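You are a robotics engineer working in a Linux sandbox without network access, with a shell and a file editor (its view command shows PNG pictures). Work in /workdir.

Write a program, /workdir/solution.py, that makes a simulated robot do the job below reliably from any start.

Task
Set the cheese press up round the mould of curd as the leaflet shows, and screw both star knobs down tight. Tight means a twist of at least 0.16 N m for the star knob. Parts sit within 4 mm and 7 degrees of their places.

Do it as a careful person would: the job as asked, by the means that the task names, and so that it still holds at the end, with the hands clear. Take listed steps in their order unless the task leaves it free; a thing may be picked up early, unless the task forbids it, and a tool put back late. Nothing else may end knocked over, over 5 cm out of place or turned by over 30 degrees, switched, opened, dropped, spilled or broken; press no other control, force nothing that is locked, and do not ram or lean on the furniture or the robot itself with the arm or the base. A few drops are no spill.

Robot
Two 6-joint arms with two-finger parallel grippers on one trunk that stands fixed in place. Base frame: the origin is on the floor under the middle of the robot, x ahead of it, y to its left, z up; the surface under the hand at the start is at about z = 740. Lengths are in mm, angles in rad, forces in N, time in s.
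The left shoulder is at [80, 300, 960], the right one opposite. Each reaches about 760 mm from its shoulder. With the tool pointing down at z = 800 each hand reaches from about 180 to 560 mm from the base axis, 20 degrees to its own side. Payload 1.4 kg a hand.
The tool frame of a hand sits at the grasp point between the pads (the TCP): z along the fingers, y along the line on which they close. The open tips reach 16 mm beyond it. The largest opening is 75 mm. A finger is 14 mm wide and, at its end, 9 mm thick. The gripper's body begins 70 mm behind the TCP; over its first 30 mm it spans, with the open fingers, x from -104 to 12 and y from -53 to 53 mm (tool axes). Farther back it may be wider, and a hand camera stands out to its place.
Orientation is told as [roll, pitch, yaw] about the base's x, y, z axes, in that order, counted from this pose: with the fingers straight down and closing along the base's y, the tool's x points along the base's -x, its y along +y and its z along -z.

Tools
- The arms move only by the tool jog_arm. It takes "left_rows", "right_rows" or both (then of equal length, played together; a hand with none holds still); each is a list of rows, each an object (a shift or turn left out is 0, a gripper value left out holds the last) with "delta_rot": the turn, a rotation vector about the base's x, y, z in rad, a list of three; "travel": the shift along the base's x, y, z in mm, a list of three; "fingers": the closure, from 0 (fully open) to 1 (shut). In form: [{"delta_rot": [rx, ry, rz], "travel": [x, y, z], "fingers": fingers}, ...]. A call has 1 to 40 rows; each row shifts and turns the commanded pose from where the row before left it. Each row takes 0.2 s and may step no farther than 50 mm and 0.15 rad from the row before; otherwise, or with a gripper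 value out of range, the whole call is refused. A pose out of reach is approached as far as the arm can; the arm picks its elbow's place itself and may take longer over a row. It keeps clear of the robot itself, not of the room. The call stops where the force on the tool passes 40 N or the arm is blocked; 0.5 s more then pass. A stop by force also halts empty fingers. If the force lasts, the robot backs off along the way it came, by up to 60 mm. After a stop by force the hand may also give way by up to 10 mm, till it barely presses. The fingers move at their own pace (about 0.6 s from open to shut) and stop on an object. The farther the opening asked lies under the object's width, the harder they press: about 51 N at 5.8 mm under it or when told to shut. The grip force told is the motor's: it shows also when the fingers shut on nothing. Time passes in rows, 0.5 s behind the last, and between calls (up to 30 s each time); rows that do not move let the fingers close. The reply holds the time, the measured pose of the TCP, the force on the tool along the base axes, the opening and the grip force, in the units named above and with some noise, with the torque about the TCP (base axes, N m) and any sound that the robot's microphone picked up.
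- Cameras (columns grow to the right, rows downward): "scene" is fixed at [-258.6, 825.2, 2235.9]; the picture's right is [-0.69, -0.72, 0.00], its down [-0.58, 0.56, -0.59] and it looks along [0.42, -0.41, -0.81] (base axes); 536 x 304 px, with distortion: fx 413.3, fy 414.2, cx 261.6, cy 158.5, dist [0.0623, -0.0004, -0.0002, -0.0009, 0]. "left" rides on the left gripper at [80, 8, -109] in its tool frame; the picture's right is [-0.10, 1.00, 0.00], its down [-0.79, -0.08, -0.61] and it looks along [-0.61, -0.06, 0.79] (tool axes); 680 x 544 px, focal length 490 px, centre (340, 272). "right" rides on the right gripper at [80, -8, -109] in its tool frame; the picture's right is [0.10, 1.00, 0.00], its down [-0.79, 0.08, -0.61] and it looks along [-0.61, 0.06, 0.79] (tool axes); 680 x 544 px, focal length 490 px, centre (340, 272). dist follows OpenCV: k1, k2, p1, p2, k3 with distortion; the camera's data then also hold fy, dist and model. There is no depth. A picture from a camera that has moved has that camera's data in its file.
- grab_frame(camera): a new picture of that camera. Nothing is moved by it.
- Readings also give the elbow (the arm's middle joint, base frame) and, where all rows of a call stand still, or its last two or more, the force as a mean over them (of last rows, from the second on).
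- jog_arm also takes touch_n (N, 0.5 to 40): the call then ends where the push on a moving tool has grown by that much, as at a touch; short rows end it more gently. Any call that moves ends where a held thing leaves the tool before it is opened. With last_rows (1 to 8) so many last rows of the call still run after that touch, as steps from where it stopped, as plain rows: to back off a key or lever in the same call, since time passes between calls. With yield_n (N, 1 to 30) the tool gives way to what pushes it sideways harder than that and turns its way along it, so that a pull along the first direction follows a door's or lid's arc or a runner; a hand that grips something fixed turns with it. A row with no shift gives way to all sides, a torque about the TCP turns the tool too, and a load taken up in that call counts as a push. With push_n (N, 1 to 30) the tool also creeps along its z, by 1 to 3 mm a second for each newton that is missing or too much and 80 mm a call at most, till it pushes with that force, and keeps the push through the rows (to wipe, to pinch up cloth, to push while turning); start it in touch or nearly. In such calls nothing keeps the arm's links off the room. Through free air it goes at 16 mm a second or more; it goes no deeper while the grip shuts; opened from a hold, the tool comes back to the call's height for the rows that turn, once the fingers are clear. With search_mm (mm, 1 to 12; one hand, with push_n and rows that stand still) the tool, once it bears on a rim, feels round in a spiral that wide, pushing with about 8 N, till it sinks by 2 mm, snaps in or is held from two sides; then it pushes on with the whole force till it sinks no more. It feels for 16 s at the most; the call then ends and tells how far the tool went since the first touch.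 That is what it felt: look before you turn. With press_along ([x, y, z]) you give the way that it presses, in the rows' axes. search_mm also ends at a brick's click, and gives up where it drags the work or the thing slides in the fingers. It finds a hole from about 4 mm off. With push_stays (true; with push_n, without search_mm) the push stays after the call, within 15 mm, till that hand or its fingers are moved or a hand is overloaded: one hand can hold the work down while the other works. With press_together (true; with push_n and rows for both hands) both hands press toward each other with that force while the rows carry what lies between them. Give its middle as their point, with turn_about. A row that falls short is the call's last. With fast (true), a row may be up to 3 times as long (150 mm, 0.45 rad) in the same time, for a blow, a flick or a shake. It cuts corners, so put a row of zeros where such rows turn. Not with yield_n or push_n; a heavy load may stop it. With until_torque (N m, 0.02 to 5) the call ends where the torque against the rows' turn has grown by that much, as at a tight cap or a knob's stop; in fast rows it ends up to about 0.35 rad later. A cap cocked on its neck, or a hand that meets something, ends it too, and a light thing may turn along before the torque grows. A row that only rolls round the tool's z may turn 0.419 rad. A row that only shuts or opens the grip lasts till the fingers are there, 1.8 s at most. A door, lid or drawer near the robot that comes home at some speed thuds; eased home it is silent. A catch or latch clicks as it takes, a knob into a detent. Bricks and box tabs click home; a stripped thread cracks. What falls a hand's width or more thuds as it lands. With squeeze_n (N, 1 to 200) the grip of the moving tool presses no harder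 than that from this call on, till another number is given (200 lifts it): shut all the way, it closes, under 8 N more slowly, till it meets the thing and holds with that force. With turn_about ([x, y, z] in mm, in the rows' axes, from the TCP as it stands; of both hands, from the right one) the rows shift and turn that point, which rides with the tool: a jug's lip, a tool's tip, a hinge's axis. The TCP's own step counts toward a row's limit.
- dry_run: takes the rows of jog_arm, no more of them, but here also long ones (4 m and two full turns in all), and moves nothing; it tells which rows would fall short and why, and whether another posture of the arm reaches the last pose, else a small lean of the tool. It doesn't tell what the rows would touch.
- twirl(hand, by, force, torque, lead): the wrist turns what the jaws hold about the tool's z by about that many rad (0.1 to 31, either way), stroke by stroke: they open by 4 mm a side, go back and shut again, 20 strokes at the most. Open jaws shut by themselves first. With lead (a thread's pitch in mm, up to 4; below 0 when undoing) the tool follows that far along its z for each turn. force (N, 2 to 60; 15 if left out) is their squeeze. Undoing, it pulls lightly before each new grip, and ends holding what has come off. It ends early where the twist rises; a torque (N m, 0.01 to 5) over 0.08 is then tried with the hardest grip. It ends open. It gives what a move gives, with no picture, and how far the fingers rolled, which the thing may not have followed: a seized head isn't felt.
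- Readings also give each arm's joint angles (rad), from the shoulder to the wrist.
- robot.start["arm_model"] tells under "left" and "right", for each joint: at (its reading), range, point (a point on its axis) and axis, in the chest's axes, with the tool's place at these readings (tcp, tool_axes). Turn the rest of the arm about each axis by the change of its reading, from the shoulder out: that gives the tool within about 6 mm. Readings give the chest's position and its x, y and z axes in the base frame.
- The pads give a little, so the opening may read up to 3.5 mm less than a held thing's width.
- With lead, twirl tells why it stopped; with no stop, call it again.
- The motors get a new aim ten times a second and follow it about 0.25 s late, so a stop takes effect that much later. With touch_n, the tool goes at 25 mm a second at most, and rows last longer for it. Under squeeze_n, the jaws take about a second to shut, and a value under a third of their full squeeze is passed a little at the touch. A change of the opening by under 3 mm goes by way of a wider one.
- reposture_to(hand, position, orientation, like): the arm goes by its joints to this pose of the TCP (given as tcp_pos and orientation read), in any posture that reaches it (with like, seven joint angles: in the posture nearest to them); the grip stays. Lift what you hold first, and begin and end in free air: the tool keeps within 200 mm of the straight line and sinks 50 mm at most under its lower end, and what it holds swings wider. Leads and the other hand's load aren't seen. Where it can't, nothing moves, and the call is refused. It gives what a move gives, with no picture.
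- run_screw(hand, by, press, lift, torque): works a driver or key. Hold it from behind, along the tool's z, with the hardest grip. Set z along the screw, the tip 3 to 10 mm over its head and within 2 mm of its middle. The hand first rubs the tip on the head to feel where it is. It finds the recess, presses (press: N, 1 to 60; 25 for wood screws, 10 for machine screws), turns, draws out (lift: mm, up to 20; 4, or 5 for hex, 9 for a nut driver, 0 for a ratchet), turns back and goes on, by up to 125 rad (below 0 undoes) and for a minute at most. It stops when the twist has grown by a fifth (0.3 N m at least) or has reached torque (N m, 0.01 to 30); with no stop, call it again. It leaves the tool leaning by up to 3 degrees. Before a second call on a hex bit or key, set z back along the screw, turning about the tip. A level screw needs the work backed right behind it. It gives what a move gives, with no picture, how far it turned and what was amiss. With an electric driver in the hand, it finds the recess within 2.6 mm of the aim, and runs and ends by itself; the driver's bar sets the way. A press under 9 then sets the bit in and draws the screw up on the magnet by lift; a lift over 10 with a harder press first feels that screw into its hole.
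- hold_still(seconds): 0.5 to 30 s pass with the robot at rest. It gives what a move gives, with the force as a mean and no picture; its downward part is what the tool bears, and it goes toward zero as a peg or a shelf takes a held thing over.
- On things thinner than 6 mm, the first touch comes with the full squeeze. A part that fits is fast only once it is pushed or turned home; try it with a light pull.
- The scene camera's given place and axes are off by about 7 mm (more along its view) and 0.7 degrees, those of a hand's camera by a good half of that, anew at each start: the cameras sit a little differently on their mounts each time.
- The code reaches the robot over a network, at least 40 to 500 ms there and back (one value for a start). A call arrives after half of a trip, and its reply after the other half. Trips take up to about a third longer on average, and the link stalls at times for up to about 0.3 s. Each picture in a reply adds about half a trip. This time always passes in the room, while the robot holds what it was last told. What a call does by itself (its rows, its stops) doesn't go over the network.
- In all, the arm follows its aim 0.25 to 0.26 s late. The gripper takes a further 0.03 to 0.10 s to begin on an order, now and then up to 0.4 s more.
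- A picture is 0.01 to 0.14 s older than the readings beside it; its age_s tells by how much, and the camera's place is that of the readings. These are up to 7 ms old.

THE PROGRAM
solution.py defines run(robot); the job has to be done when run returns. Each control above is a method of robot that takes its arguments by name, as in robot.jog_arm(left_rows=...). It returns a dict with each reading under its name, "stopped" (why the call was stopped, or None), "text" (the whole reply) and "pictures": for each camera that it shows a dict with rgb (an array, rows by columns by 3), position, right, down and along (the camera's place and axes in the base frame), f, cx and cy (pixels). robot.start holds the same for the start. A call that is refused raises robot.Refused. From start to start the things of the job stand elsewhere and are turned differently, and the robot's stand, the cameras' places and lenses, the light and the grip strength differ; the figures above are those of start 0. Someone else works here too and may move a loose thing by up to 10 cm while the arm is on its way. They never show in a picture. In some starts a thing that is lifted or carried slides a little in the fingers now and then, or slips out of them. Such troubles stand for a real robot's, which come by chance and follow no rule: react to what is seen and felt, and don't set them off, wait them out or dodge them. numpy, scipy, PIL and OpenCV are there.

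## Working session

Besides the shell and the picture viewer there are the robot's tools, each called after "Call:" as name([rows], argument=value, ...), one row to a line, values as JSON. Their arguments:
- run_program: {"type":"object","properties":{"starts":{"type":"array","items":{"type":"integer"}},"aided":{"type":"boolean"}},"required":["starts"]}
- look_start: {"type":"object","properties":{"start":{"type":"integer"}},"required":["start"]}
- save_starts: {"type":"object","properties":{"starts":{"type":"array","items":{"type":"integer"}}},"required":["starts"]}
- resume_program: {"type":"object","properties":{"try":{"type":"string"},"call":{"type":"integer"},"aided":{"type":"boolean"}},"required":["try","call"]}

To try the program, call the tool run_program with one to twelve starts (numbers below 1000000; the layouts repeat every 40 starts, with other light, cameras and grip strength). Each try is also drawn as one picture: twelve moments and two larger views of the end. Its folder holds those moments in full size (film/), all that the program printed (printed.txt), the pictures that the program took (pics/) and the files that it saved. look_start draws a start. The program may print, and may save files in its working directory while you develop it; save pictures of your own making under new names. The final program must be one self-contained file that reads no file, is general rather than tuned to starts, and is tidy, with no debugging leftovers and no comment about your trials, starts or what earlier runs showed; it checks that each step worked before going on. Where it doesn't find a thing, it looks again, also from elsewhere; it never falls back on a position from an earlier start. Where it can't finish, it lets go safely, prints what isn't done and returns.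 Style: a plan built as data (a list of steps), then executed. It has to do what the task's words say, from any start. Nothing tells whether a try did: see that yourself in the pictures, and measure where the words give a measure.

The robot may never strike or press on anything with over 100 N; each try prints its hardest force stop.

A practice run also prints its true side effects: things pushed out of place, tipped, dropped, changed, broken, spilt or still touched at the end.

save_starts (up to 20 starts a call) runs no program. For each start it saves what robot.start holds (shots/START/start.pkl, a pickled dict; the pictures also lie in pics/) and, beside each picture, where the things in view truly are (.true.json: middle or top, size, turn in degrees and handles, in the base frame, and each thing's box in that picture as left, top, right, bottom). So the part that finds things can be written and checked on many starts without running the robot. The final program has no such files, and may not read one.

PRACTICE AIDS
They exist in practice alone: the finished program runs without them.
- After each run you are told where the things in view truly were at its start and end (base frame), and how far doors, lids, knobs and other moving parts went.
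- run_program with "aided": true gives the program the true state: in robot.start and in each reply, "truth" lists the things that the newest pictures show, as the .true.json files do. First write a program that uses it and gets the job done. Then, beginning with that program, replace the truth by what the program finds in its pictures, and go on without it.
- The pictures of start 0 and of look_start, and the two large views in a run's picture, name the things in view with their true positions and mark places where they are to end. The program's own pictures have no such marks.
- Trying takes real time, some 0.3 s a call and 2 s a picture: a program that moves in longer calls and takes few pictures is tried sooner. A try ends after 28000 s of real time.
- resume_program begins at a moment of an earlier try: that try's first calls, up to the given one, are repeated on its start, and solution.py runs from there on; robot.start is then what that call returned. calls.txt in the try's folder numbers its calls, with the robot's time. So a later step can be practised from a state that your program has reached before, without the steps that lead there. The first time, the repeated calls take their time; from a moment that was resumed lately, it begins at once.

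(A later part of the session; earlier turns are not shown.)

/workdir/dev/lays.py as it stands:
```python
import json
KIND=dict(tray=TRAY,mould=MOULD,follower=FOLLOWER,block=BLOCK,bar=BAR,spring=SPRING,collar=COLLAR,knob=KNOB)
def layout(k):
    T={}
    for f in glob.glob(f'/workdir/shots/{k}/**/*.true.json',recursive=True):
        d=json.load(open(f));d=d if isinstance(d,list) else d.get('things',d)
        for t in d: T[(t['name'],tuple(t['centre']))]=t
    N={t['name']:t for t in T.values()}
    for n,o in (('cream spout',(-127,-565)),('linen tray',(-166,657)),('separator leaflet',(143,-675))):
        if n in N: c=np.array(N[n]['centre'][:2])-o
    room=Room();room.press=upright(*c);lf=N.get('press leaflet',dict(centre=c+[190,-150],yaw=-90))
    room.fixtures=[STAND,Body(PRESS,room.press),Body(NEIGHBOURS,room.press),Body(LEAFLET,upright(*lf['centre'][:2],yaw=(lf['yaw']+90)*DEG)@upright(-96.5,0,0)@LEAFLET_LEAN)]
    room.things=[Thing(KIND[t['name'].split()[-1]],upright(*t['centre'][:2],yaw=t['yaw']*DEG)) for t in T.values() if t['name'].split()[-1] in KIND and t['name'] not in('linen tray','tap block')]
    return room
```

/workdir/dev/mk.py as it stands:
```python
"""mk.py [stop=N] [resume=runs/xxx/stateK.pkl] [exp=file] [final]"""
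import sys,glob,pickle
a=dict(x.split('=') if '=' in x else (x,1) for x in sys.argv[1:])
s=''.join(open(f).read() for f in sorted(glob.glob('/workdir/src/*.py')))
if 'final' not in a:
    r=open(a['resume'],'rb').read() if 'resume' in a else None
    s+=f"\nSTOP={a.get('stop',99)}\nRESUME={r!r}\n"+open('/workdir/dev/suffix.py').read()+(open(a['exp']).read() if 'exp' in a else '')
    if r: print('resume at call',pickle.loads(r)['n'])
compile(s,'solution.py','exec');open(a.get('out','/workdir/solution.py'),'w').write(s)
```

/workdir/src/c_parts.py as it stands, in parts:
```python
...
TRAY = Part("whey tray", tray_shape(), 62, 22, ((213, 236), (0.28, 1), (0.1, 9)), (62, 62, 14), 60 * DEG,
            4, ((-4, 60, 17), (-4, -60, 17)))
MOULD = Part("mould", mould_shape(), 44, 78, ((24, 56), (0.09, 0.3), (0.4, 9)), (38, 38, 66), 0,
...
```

```bash
cd /workdir; export OMP_NUM_THREADS=1; sort -n dev/u14a.txt dev/u14b.txt | tail -n +32 | cut -c1-200; pkill -f u14.py; sed -i 's/((-4, 60, 17), (-4, -60, 17))/((-4, 60, 18.5), (-4, -60, 18.5))/' src/c_parts.py; (python dev/u14.py '[0]' $(seq 0 2 39) > dev/u14a.txt 2>&1 &) ; timeout 570 python dev/u14.py '[0]' $(seq 1 2 39) > dev/u14b.txt 2>&1; sleep 10; sort -n dev/u14a.txt dev/u14b.txt | paste - - 
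```

```text
32 [504. -55.] tray l15/2.7|moul l35/0.6|foll l35/0.2|bloc r47/1.8|bar l47/2.8|spri l35/1.1|spri r25/0.9|coll l42/1.3|coll r25/1.1|knob r42/0.7|knob r42/0.5|r17|l17 32
34 [ 504. -105.] tray r15/2.4|moul l35/0.7|foll l42/0.4|bloc r42/1.8|bar l35/1.5 l60/2.6|spri r35/1.6|spri r25/0.9|coll r35/1.2|coll r25/1.0|knob r42/0.3|knob r47/0.3|r17|l17 39
36 [454.  45.] tray l15/2.2|moul l42/0.7|foll l25/0.1|bloc l15/1.3|bar l42/2.4|spri r47/1.3|spri r25/0.9|coll r47/1.7|coll r25/1.3|knob l42/0.3|knob l42/0.2|r17|l17 31
38 [554.  -5.] tray FAIL[446. 227.]|moul l42/0.7|foll l35/0.2|bloc r35/1.7|bar r35/2.8 r68/3.2|spri r53/1.3|spri r35/1.1|coll l35/1.2|coll r35/1.2|knob l53/1.8|knob r42/0.3|l17|r17 45
0 [554.  95.] tray l25/1.8|l9|l17 4	1 [554.  -5.] tray l25/2.0|r17|l17 4
2 [454.  95.] tray l25/1.9|r17|l17 5	3 [454.  95.] tray l15/1.9|r17|l17 5
4 [454. -55.] tray r25/1.6|r17|l17 6	5 [454.  -5.] tray r35/1.7|l17|r17 6
6 [404.  45.] tray r42/1.8|l17|l17 5	7 [ 504. -105.] tray r25/1.6|r17|l17 5
8 [504.  -5.] tray r42/1.9|l17|r17 4	9 [ 504. -105.] tray r15/1.5|l17|r17 5
10 [454. -55.] tray r25/1.7|l17|r17 5	11 [ 454. -105.] tray r25/1.6|l17|r17 6
12 [554.  45.] tray l25/1.8|l17|r17 4	13 [554.  45.] tray l25/1.9|l17|r17 4
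14 [454. -55.] tray r15/1.5|r17|l17 4	15 [ 504. -105.] tray r15/1.5|r17|l17 4
16 [504.  -5.] tray l15/1.9|l17|r17 3	17 [454.  45.] tray r35/1.8|l17|r17 4
18 [554. -55.] tray l53/2.2|l17|r17 4	19 [454.  45.] tray r35/1.8|l17|r17 3
20 [504.  45.] tray l15/1.8|l17|r17 3	21 [ 554. -105.] tray r25/1.8|l9|r17 5
22 [504.  -5.] tray l15/1.9|r17|l17 5	23 [404.  45.] tray r35/1.7|l17|l17 5
24 [454. -55.] tray r25/1.6|l17|r17 5	25 [454.  45.] tray l15/1.9|r17|l17 5
26 [504.  45.] tray l25/1.9|r17|l17 4	27 [504.  45.] tray l25/1.8|l17|r17 3
28 [454.  -5.] tray r35/1.8|r17|l17 6	29 [504.  45.] tray l25/1.9|l17|r17 4
30 [504.  -5.] tray r35/1.9|r17|l17 4	31 [554.  -5.] tray r53/2.0|l17|r17 4
32 [504. -55.] tray r25/1.7|r17|l17 6	33 [404.  45.] tray l25/2.0|l17|l17 6
34 [ 504. -105.] tray r25/1.6|r17|l17 5	35 [454.  -5.] tray r42/1.9|l17|r17 4
36 [454.  45.] tray l15/1.9|r17|l17 4	37 [ 504. -105.] tray r47/2.0|l17|r17 5
38 [554.  -5.] tray r47/1.9|l17|r17 4	39 [504.  -5.] tray r35/1.8|r17|l17 4
```

```bash
cd /workdir; python dev/mk.py
```

```text
(no output)
```

Call:
run_program(starts=[40,41,43,46,52,58,67,77])

```text
start 40: the program ran to its end; ended at 1108 s after 498 calls; force stops 0; side effects: none; picture: runs/018_start40/film.png
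truly, at the start (base frame, mm): whey tray middle [490.0, 323.0, 751.0], turned 111.0 degrees; curd mould middle [718.0, 278.0, 779.0], turned -130.0 degrees; press follower middle [665.0, 431.0, 763.0], turned 3.0 degrees; pusher block middle [404.0, 453.0, 761.0], turned -157.0 degrees; pressure bar middle [434.0, 109.0, 749.0], turned -95.0 degrees; press spring middle [410.0, -29.0, 756.0], turned -148.0 degrees; brass collar middle [480.0, -186.0, 748.0], turned 23.0 degrees; press spring middle [419.0, -253.0, 756.0], turned -88.0 degrees; brass collar middle [500.0, -123.0, 748.0], turned -106.0 degrees; star knob middle [476.0, -267.0, 754.0], turned 58.0 degrees; star knob middle [417.0, -150.0, 754.0], turned -136.0 degrees; cream spout middle [427.0, -470.0, 757.0], turned 100.0 degrees; linen tray middle [388.0, 752.0, 758.0], turned -90.0 degrees; skim milk spout middle [263.0, -525.0, 757.0], turned 82.0 degrees; tap plug middle [493.0, -605.0, 799.0], turned 90.0 degrees; separator leaflet middle [697.0, -580.0, 873.0], turned -90.0 degrees
truly, at the end (base frame, mm): pressure bar middle [552.0, 95.0, 882.0], turned -90.0 degrees; brass collar middle [552.0, 7.0, 931.0], turned 33.0 degrees; press spring middle [552.0, 6.0, 907.0], turned -73.0 degrees; star knob middle [553.0, 7.0, 954.0], turned -95.0 degrees; cream spout middle [427.0, -470.0, 757.0], turned 100.0 degrees; skim milk spout middle [263.0, -525.0, 757.0], turned 82.0 degrees; tap plug middle [493.0, -605.0, 799.0], turned 90.0 degrees; tap block middle [493.0, -605.0, 754.0], turned 90.0 degrees; separator drum middle [248.0, -730.0, 778.0], turned 90.0 degrees; separator leaflet middle [697.0, -580.0, 873.0], turned -90.0 degrees; linen tray middle [388.0, 752.0, 758.0], turned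 -90.0 degrees
calls 498 cpu 244 troubles 0

start 41: the program ran to its end; ended at 1281 s after 594 calls; force stops 0; side effects: none; picture: runs/018_start41/film.png
truly, at the start (base frame, mm): whey tray middle [437.0, 212.0, 751.0], turned 91.0 degrees; curd mould middle [693.0, 212.0, 779.0], turned 65.0 degrees; press follower middle [587.0, 346.0, 763.0], turned -163.0 degrees; pusher block middle [557.0, 207.0, 761.0], turned 163.0 degrees; pressure bar middle [419.0, 25.0, 749.0], turned -117.0 degrees; press spring middle [544.0, -148.0, 756.0], turned -167.0 degrees; brass collar middle [579.0, -367.0, 748.0], turned 131.0 degrees; press spring middle [464.0, -171.0, 756.0], turned 18.0 degrees; brass collar middle [400.0, -157.0, 748.0], turned -145.0 degrees; star knob middle [555.0, -302.0, 754.0], turned 12.0 degrees; star knob middle [457.0, -267.0, 754.0], turned 137.0 degrees; cream spout middle [427.0, -570.0, 757.0], turned 100.0 degrees; linen tray middle [388.0, 652.0, 758.0], turned -90.0 degrees; press leaflet middle [733.0, -126.0, 873.0], turned -93.0 degrees; skim milk spout middle [263.0, -625.0, 757.0], turned 82.0 degrees; tap plug middle [493.0, -705.0, 799.0], turned 90.0 degrees
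truly, at the end (base frame, mm): whey tray middle [553.0, -6.0, 773.0], turned 79.0 degrees; curd mould middle [555.0, -6.0, 806.0], turned 85.0 degrees; press follower middle [556.0, -6.0, 842.0], turned 166.0 degrees; pusher block middle [556.0, -6.0, 852.0], turned 142.0 degrees; pressure bar middle [553.0, -6.0, 882.0], turned -90.0 degrees; press spring middle [553.0, 83.0, 907.0], turned 171.0 degrees; brass collar middle [553.0, -94.0, 931.0], turned -169.0 degrees; press spring middle [552.0, -94.0, 907.0], turned 22.0 degrees; brass collar middle [553.0, 83.0, 931.0], turned -127.0 degrees; star knob middle [553.0, -93.0, 954.0], turned -143.0 degrees; star knob middle [553.0, 83.0, 954.0], turned -8.0 degrees; cream spout middle [427.0, -570.0, 757.0], turned 100.0 degrees; skim milk spout middle [263.0, -625.0, 757.0], turned 82.0 degrees; linen tray middle [388.0, 652.0, 758.0], turned -90.0 degrees; tap plug middle [493.0, -705.0, 799.0], turned 90.0 degrees; tap block middle [493.0, -705.0, 754.0], turned 90.0 degrees
While trying to fit the star knob on the left rod: the knob does not catch the thread.
calls 594 cpu 289 troubles 1

start 43: the program ran to its end; ended at 1191 s after 452 calls; force stops 0; side effects: none; picture: runs/018_start43/film.png
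truly, at the start (base frame, mm): whey tray middle [360.0, 318.0, 751.0], turned 87.0 degrees; curd mould middle [632.0, 252.0, 779.0], turned -158.0 degrees; press follower middle [537.0, 367.0, 763.0], turned 92.0 degrees; pusher block middle [411.0, 464.0, 761.0], turned 133.0 degrees; pressure bar middle [319.0, 80.0, 749.0], turned -97.0 degrees; press spring middle [363.0, -82.0, 756.0], turned -127.0 degrees; brass collar middle [470.0, -54.0, 748.0], turned 179.0 degrees; press spring middle [289.0, -145.0, 756.0], turned 93.0 degrees; brass collar middle [338.0, -168.0, 748.0], turned -173.0 degrees; star knob middle [396.0, -231.0, 754.0], turned -91.0 degrees; star knob middle [465.0, -225.0, 754.0], turned -27.0 degrees; cream spout middle [327.0, -470.0, 757.0], turned 100.0 degrees; separator leaflet middle [597.0, -580.0, 873.0], turned -90.0 degrees; press leaflet middle [644.0, -55.0, 873.0], turned -90.0 degrees; skim milk spout middle [163.0, -525.0, 757.0], turned 82.0 degrees
truly, at the end (base frame, mm): whey tray middle [452.0, 94.0, 773.0], turned 65.0 degrees; curd mould middle [453.0, 93.0, 806.0], turned -100.0 degrees; press follower middle [454.0, 94.0, 842.0], turned 22.0 degrees; pusher block middle [454.0, 94.0, 852.0], turned 72.0 degrees; pressure bar middle [453.0, 96.0, 882.0], turned -90.0 degrees; press spring middle [453.0, 184.0, 907.0], turned -87.0 degrees; brass collar middle [453.0, 182.0, 931.0], turned 118.0 degrees; press spring middle [452.0, 7.0, 907.0], turned 112.0 degrees; brass collar middle [453.0, 7.0, 931.0], turned -142.0 degrees; star knob middle [453.0, 183.0, 954.0], turned 113.0 degrees; star knob middle [453.0, 7.0, 954.0], turned 173.0 degrees; cream spout middle [327.0, -470.0, 757.0], turned 100.0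 degrees; tap block middle [393.0, -605.0, 754.0], turned 90.0 degrees; skim milk spout middle [163.0, -525.0, 757.0], turned 82.0 degrees; separator leaflet middle [597.0, -580.0, 873.0], turned -90.0 degrees; linen tray middle [288.0, 752.0, 758.0], turned -90.0 degrees
calls 452 cpu 233 troubles 0

start 46: the program ran to its end; ended at 1139 s after 425 calls; force stops 0; side effects: none; picture: runs/018_start46/film.png
truly, at the start (base frame, mm): whey tray middle [320.0, 284.0, 751.0], turned 83.0 degrees; curd mould middle [591.0, 201.0, 779.0], turned 55.0 degrees; press follower middle [517.0, 340.0, 763.0], turned -134.0 degrees; pusher block middle [295.0, 405.0, 761.0], turned -135.0 degrees; pressure bar middle [260.0, -25.0, 749.0], turned -88.0 degrees; press spring middle [302.0, -241.0, 756.0], turned 81.0 degrees; brass collar middle [381.0, -118.0, 748.0], turned 157.0 degrees; press spring middle [295.0, -169.0, 756.0], turned -7.0 degrees; brass collar middle [325.0, -93.0, 748.0], turned 121.0 degrees; star knob middle [344.0, -291.0, 754.0], turned 82.0 degrees; star knob middle [424.0, -184.0, 754.0], turned 146.0 degrees; press leaflet middle [587.0, -107.0, 873.0], turned -91.0 degrees; cream spout middle [277.0, -520.0, 757.0], turned 100.0 degrees; separator leaflet middle [547.0, -630.0, 873.0], turned -90.0 degrees; tap plug middle [343.0, -655.0, 799.0], turned 90.0 degrees
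truly, at the end (base frame, mm): whey tray middle [404.0, 46.0, 773.0], turned 37.0 degrees; curd mould middle [405.0, 45.0, 806.0], turned 35.0 degrees; pusher block middle [405.0, 44.0, 852.0], turned 134.0 degrees; pressure bar middle [403.0, 45.0, 882.0], turned -90.0 degrees; press spring middle [403.0, -42.0, 907.0], turned 89.0 degrees; brass collar middle [402.0, -43.0, 931.0], turned 157.0 degrees; press spring middle [402.0, 134.0, 907.0], turned 26.0 degrees; brass collar middle [403.0, 132.0, 931.0], turned 130.0 degrees; star knob middle [403.0, -43.0, 954.0], turned -68.0 degrees; star knob middle [403.0, 133.0, 954.0], turned -12.0 degrees; cream spout middle [277.0, -520.0, 757.0], turned 100.0 degrees; tap plug middle [343.0, -655.0, 799.0], turned 90.0 degrees; separator leaflet middle [547.0, -630.0, 873.0], turned -90.0 degrees; linen tray middle [238.0, 702.0, 758.0], turned -90.0 degrees; press leaflet middle [587.0, -107.0, 873.0], turned -91.0 degrees
calls 425 cpu 252 troubles 0

start 52: the program ran to its end; ended at 1195 s after 487 calls; force stops 0; side effects: none; picture: runs/018_start52/film.png
truly, at the start (base frame, mm): whey tray middle [468.0, 289.0, 751.0], turned 175.0 degrees; curd mould middle [693.0, 243.0, 779.0], turned -54.0 degrees; press follower middle [638.0, 383.0, 763.0], turned -91.0 degrees; pusher block middle [454.0, 440.0, 761.0], turned 32.0 degrees; pressure bar middle [397.0, 26.0, 749.0], turned -97.0 degrees; press spring middle [459.0, -255.0, 756.0], turned -138.0 degrees; brass collar middle [505.0, -164.0, 748.0], turned -26.0 degrees; press spring middle [409.0, -198.0, 756.0], turned 54.0 degrees; brass collar middle [465.0, 43.0, 748.0], turned 46.0 degrees; star knob middle [564.0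, -116.0, 754.0], turned -84.0 degrees; star knob middle [528.0, -258.0, 754.0], turned -120.0 degrees; cream spout middle [427.0, -520.0, 757.0], turned 100.0 degrees; skim milk spout middle [263.0, -575.0, 757.0], turned 82.0 degrees; tap plug middle [493.0, -655.0, 799.0], turned 90.0 degrees; tap block middle [493.0, -655.0, 754.0], turned 90.0 degrees; press leaflet middle [744.0, -105.0, 873.0], turned -90.0 degrees
truly, at the end (base frame, mm): whey tray middle [553.0, 44.0, 773.0], turned -134.0 degrees; curd mould middle [554.0, 43.0, 806.0], turned -30.0 degrees; press follower middle [555.0, 43.0, 842.0], turned -132.0 degrees; pusher block middle [556.0, 44.0, 852.0], turned -49.0 degrees; pressure bar middle [553.0, 45.0, 882.0], turned -90.0 degrees; press spring middle [552.0, -44.0, 907.0], turned -123.0 degrees; brass collar middle [552.0, -44.0, 931.0], turned -16.0 degrees; press spring middle [552.0, 132.0, 907.0], turned 92.0 degrees; brass collar middle [553.0, 132.0, 931.0], turned 27.0 degrees; star knob middle [553.0, 133.0, 954.0], turned 52.0 degrees; star knob middle [553.0, -43.0, 954.0], turned 76.0 degrees; cream spout middle [427.0, -520.0, 757.0], turned 100.0 degrees; skim milk spout middle [263.0, -575.0, 757.0], turned 82.0 degrees; tap block middle [493.0, -655.0, 754.0], turned 90.0 degrees; linen tray middle [388.0, 702.0, 758.0], turned -90.0 degrees
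calls 487 cpu 253 troubles 0

start 58: the program ran to its end; ended at 1213 s after 632 calls; force stops 0; side effects: press tray on the floor; picture: runs/018_start58/film.png
truly, at the start (base frame, mm): whey tray middle [544.0, 152.0, 751.0], turned -172.0 degrees; curd mould middle [736.0, 124.0, 779.0], turned -52.0 degrees; press follower middle [527.0, 313.0, 763.0], turned 141.0 degrees; pusher block middle [766.0, 245.0, 761.0], turned -125.0 degrees; pressure bar middle [426.0, -39.0, 749.0], turned -94.0 degrees; press spring middle [429.0, -181.0, 756.0], turned 64.0 degrees; brass collar middle [447.0, -255.0, 748.0], turned -141.0 degrees; press spring middle [493.0, -342.0, 756.0], turned 81.0 degrees; brass collar middle [573.0, -371.0, 748.0], turned 9.0 degrees; star knob middle [586.0, -213.0, 754.0], turned 116.0 degrees; star knob middle [513.0, -269.0, 754.0], turned -3.0 degrees; linen tray middle [388.0, 602.0, 758.0], turned -90.0 degrees; press leaflet middle [743.0, -188.0, 873.0], turned -93.0 degrees; cream spout middle [427.0, -620.0, 757.0], turned 100.0 degrees; skim milk spout middle [263.0, -675.0, 757.0], turned 82.0 degrees
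truly, at the end (base frame, mm): whey tray middle [149.0, 243.0, 36.0], turned -38.0 degrees; curd mould middle [736.0, 124.0, 779.0], turned -52.0 degrees; press follower middle [527.0, 313.0, 763.0], turned 141.0 degrees; pusher block middle [766.0, 245.0, 761.0], turned -125.0 degrees; pressure bar middle [426.0, -39.0, 749.0], turned -94.0 degrees; press spring middle [429.0, -181.0, 756.0], turned 64.0 degrees; brass collar middle [447.0, -255.0, 748.0], turned -141.0 degrees; press spring middle [493.0, -342.0, 756.0], turned 81.0 degrees; brass collar middle [573.0, -371.0, 748.0], turned 9.0 degrees; star knob middle [586.0, -213.0, 754.0], turned 116.0 degrees; star knob middle [513.0, -269.0, 754.0], turned -3.0 degrees; linen tray middle [388.0, 602.0, 758.0], turned -90.0 degrees; cream spout middle [427.0, -620.0, 757.0], turned 100.0 degrees; skim milk spout middle [263.0, -675.0, 757.0], turned 82.0 degrees; tap plug middle [493.0, -755.0, 799.0], turned 90.0 degrees
While trying to fit the whey tray: the left hand was stopped: something is in its way.
While trying to fit the whey tray: no whey tray was found.
While trying to fit the whey tray: no whey tray was found.
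While trying to fit the whey tray: no whey tray was found.
While trying to fit the whey tray: no whey tray was found.
While trying to fit the whey tray: no whey tray was found.
While trying to fit the whey tray: no whey tray was found.
While trying to fit the whey tray: no whey tray was found.
Giving up: it was not possible to fit the whey tray. Not done: fit the whey tray; fit the mould; fit the follower; fit the pusher block; fit the bar; fit the spring on the left rod; fit the spring on the right rod; fit the collar on the left rod; fit the collar on the right rod; fit the star knob on the left rod; fit the star knob on the right rod; tighten the knob on the left rod; tighten the knob on the right rod.
calls 632 cpu 372 troubles 9

start 67: the program ran to its end; ended at 1014 s after 443 calls; force stops 0; side effects: none; picture: runs/018_start67/film.png
truly, at the start (base frame, mm): whey tray middle [390.0, 384.0, 751.0], turned -84.0 degrees; curd mould middle [529.0, 241.0, 779.0], turned 107.0 degrees; press follower middle [532.0, 399.0, 763.0], turned -170.0 degrees; pusher block middle [657.0, 354.0, 761.0], turned 123.0 degrees; pressure bar middle [348.0, 68.0, 749.0], turned -88.0 degrees; press spring middle [531.0, -154.0, 756.0], turned 40.0 degrees; brass collar middle [393.0, -285.0, 748.0], turned 26.0 degrees; press spring middle [371.0, -205.0, 756.0], turned -159.0 degrees; brass collar middle [473.0, -315.0, 748.0], turned 61.0 degrees; star knob middle [540.0, -89.0, 754.0], turned -46.0 degrees; star knob middle [372.0, -97.0, 754.0], turned -41.0 degrees; cream spout middle [377.0, -520.0, 757.0], turned 100.0 degrees; tap plug middle [443.0, -655.0, 799.0], turned 90.0 degrees; skim milk spout middle [213.0, -575.0, 757.0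], turned 82.0 degrees; tap block middle [443.0, -655.0, 754.0], turned 90.0 degrees; press leaflet middle [699.0, -54.0, 873.0], turned -90.0 degrees
truly, at the end (base frame, mm): whey tray middle [502.0, 44.0, 773.0], turned -53.0 degrees; curd mould middle [503.0, 44.0, 806.0], turned 46.0 degrees; press follower middle [504.0, 43.0, 842.0], turned 151.0 degrees; pusher block middle [505.0, 43.0, 852.0], turned 83.0 degrees; pressure bar middle [504.0, 44.0, 882.0], turned -90.0 degrees; press spring middle [503.0, 132.0, 907.0], turned 49.0 degrees; brass collar middle [503.0, 132.0, 931.0], turned 120.0 degrees; press spring middle [503.0, -43.0, 907.0], turned -149.0 degrees; brass collar middle [503.0, -42.0, 931.0], turned 102.0 degrees; star knob middle [503.0, -43.0, 954.0], turned 83.0 degrees; star knob middle [503.0, 133.0, 954.0], turned 172.0 degrees; cream spout middle [377.0, -520.0, 757.0], turned 100.0 degrees; skim milk spout middle [213.0, -575.0, 757.0], turned 82.0 degrees; tap block middle [443.0, -655.0, 754.0], turned 90.0 degrees; linen tray middle [338.0, 702.0, 758.0], turned -90.0 degrees; separator leaflet middle [647.0, -630.0, 873.0], turned -90.0 degrees
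While trying to fit the mould: the mould is not where it was.
calls 443 cpu 231 troubles 1

start 77: the program ran to its end; ended at 1028 s after 457 calls; force stops 0; side effects: none; picture: runs/018_start77/film.png
truly, at the start (base frame, mm): whey tray middle [516.0, 106.0, 751.0], turned 22.0 degrees; curd mould middle [672.0, 65.0, 779.0], turned 69.0 degrees; press follower middle [493.0, 244.0, 763.0], turned 89.0 degrees; pusher block middle [361.0, 230.0, 761.0], turned 22.0 degrees; pressure bar middle [384.0, -104.0, 749.0], turned -90.0 degrees; press spring middle [424.0, -281.0, 756.0], turned 88.0 degrees; brass collar middle [346.0, -369.0, 748.0], turned 176.0 degrees; press spring middle [470.0, -247.0, 756.0], turned -176.0 degrees; brass collar middle [426.0, -365.0, 748.0], turned 165.0 degrees; star knob middle [512.0, -339.0, 754.0], turned -108.0 degrees; star knob middle [427.0, -455.0, 754.0], turned -155.0 degrees; linen tray middle [338.0, 552.0, 758.0], turned -90.0 degrees; press leaflet middle [693.0, -258.0, 873.0], turned -88.0 degrees; cream spout middle [377.0, -670.0, 757.0], turned 100.0 degrees
truly, at the end (base frame, mm): whey tray middle [505.0, -105.0, 773.0], turned 4.0 degrees; curd mould middle [506.0, -105.0, 806.0], turned 51.0 degrees; press follower middle [507.0, -105.0, 842.0], turned 78.0 degrees; pusher block middle [508.0, -105.0, 852.0], turned -18.0 degrees; pressure bar middle [502.0, -104.0, 882.0], turned -90.0 degrees; press spring middle [502.0, -192.0, 907.0], turned 97.0 degrees; brass collar middle [503.0, -194.0, 931.0], turned -154.0 degrees; press spring middle [501.0, -17.0, 907.0], turned 147.0 degrees; brass collar middle [503.0, -18.0, 931.0], turned -156.0 degrees; star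 knob middle [503.0, -17.0, 954.0], turned 104.0 degrees; star knob middle [503.0, -193.0, 954.0], turned 67.0 degrees; linen tray middle [338.0, 552.0, 758.0], turned -90.0 degrees; cream spout middle [377.0, -670.0, 757.0], turned 100.0 degrees; press leaflet middle [693.0, -258.0, 873.0], turned -88.0 degrees
calls 457 cpu 233 troubles 0
```

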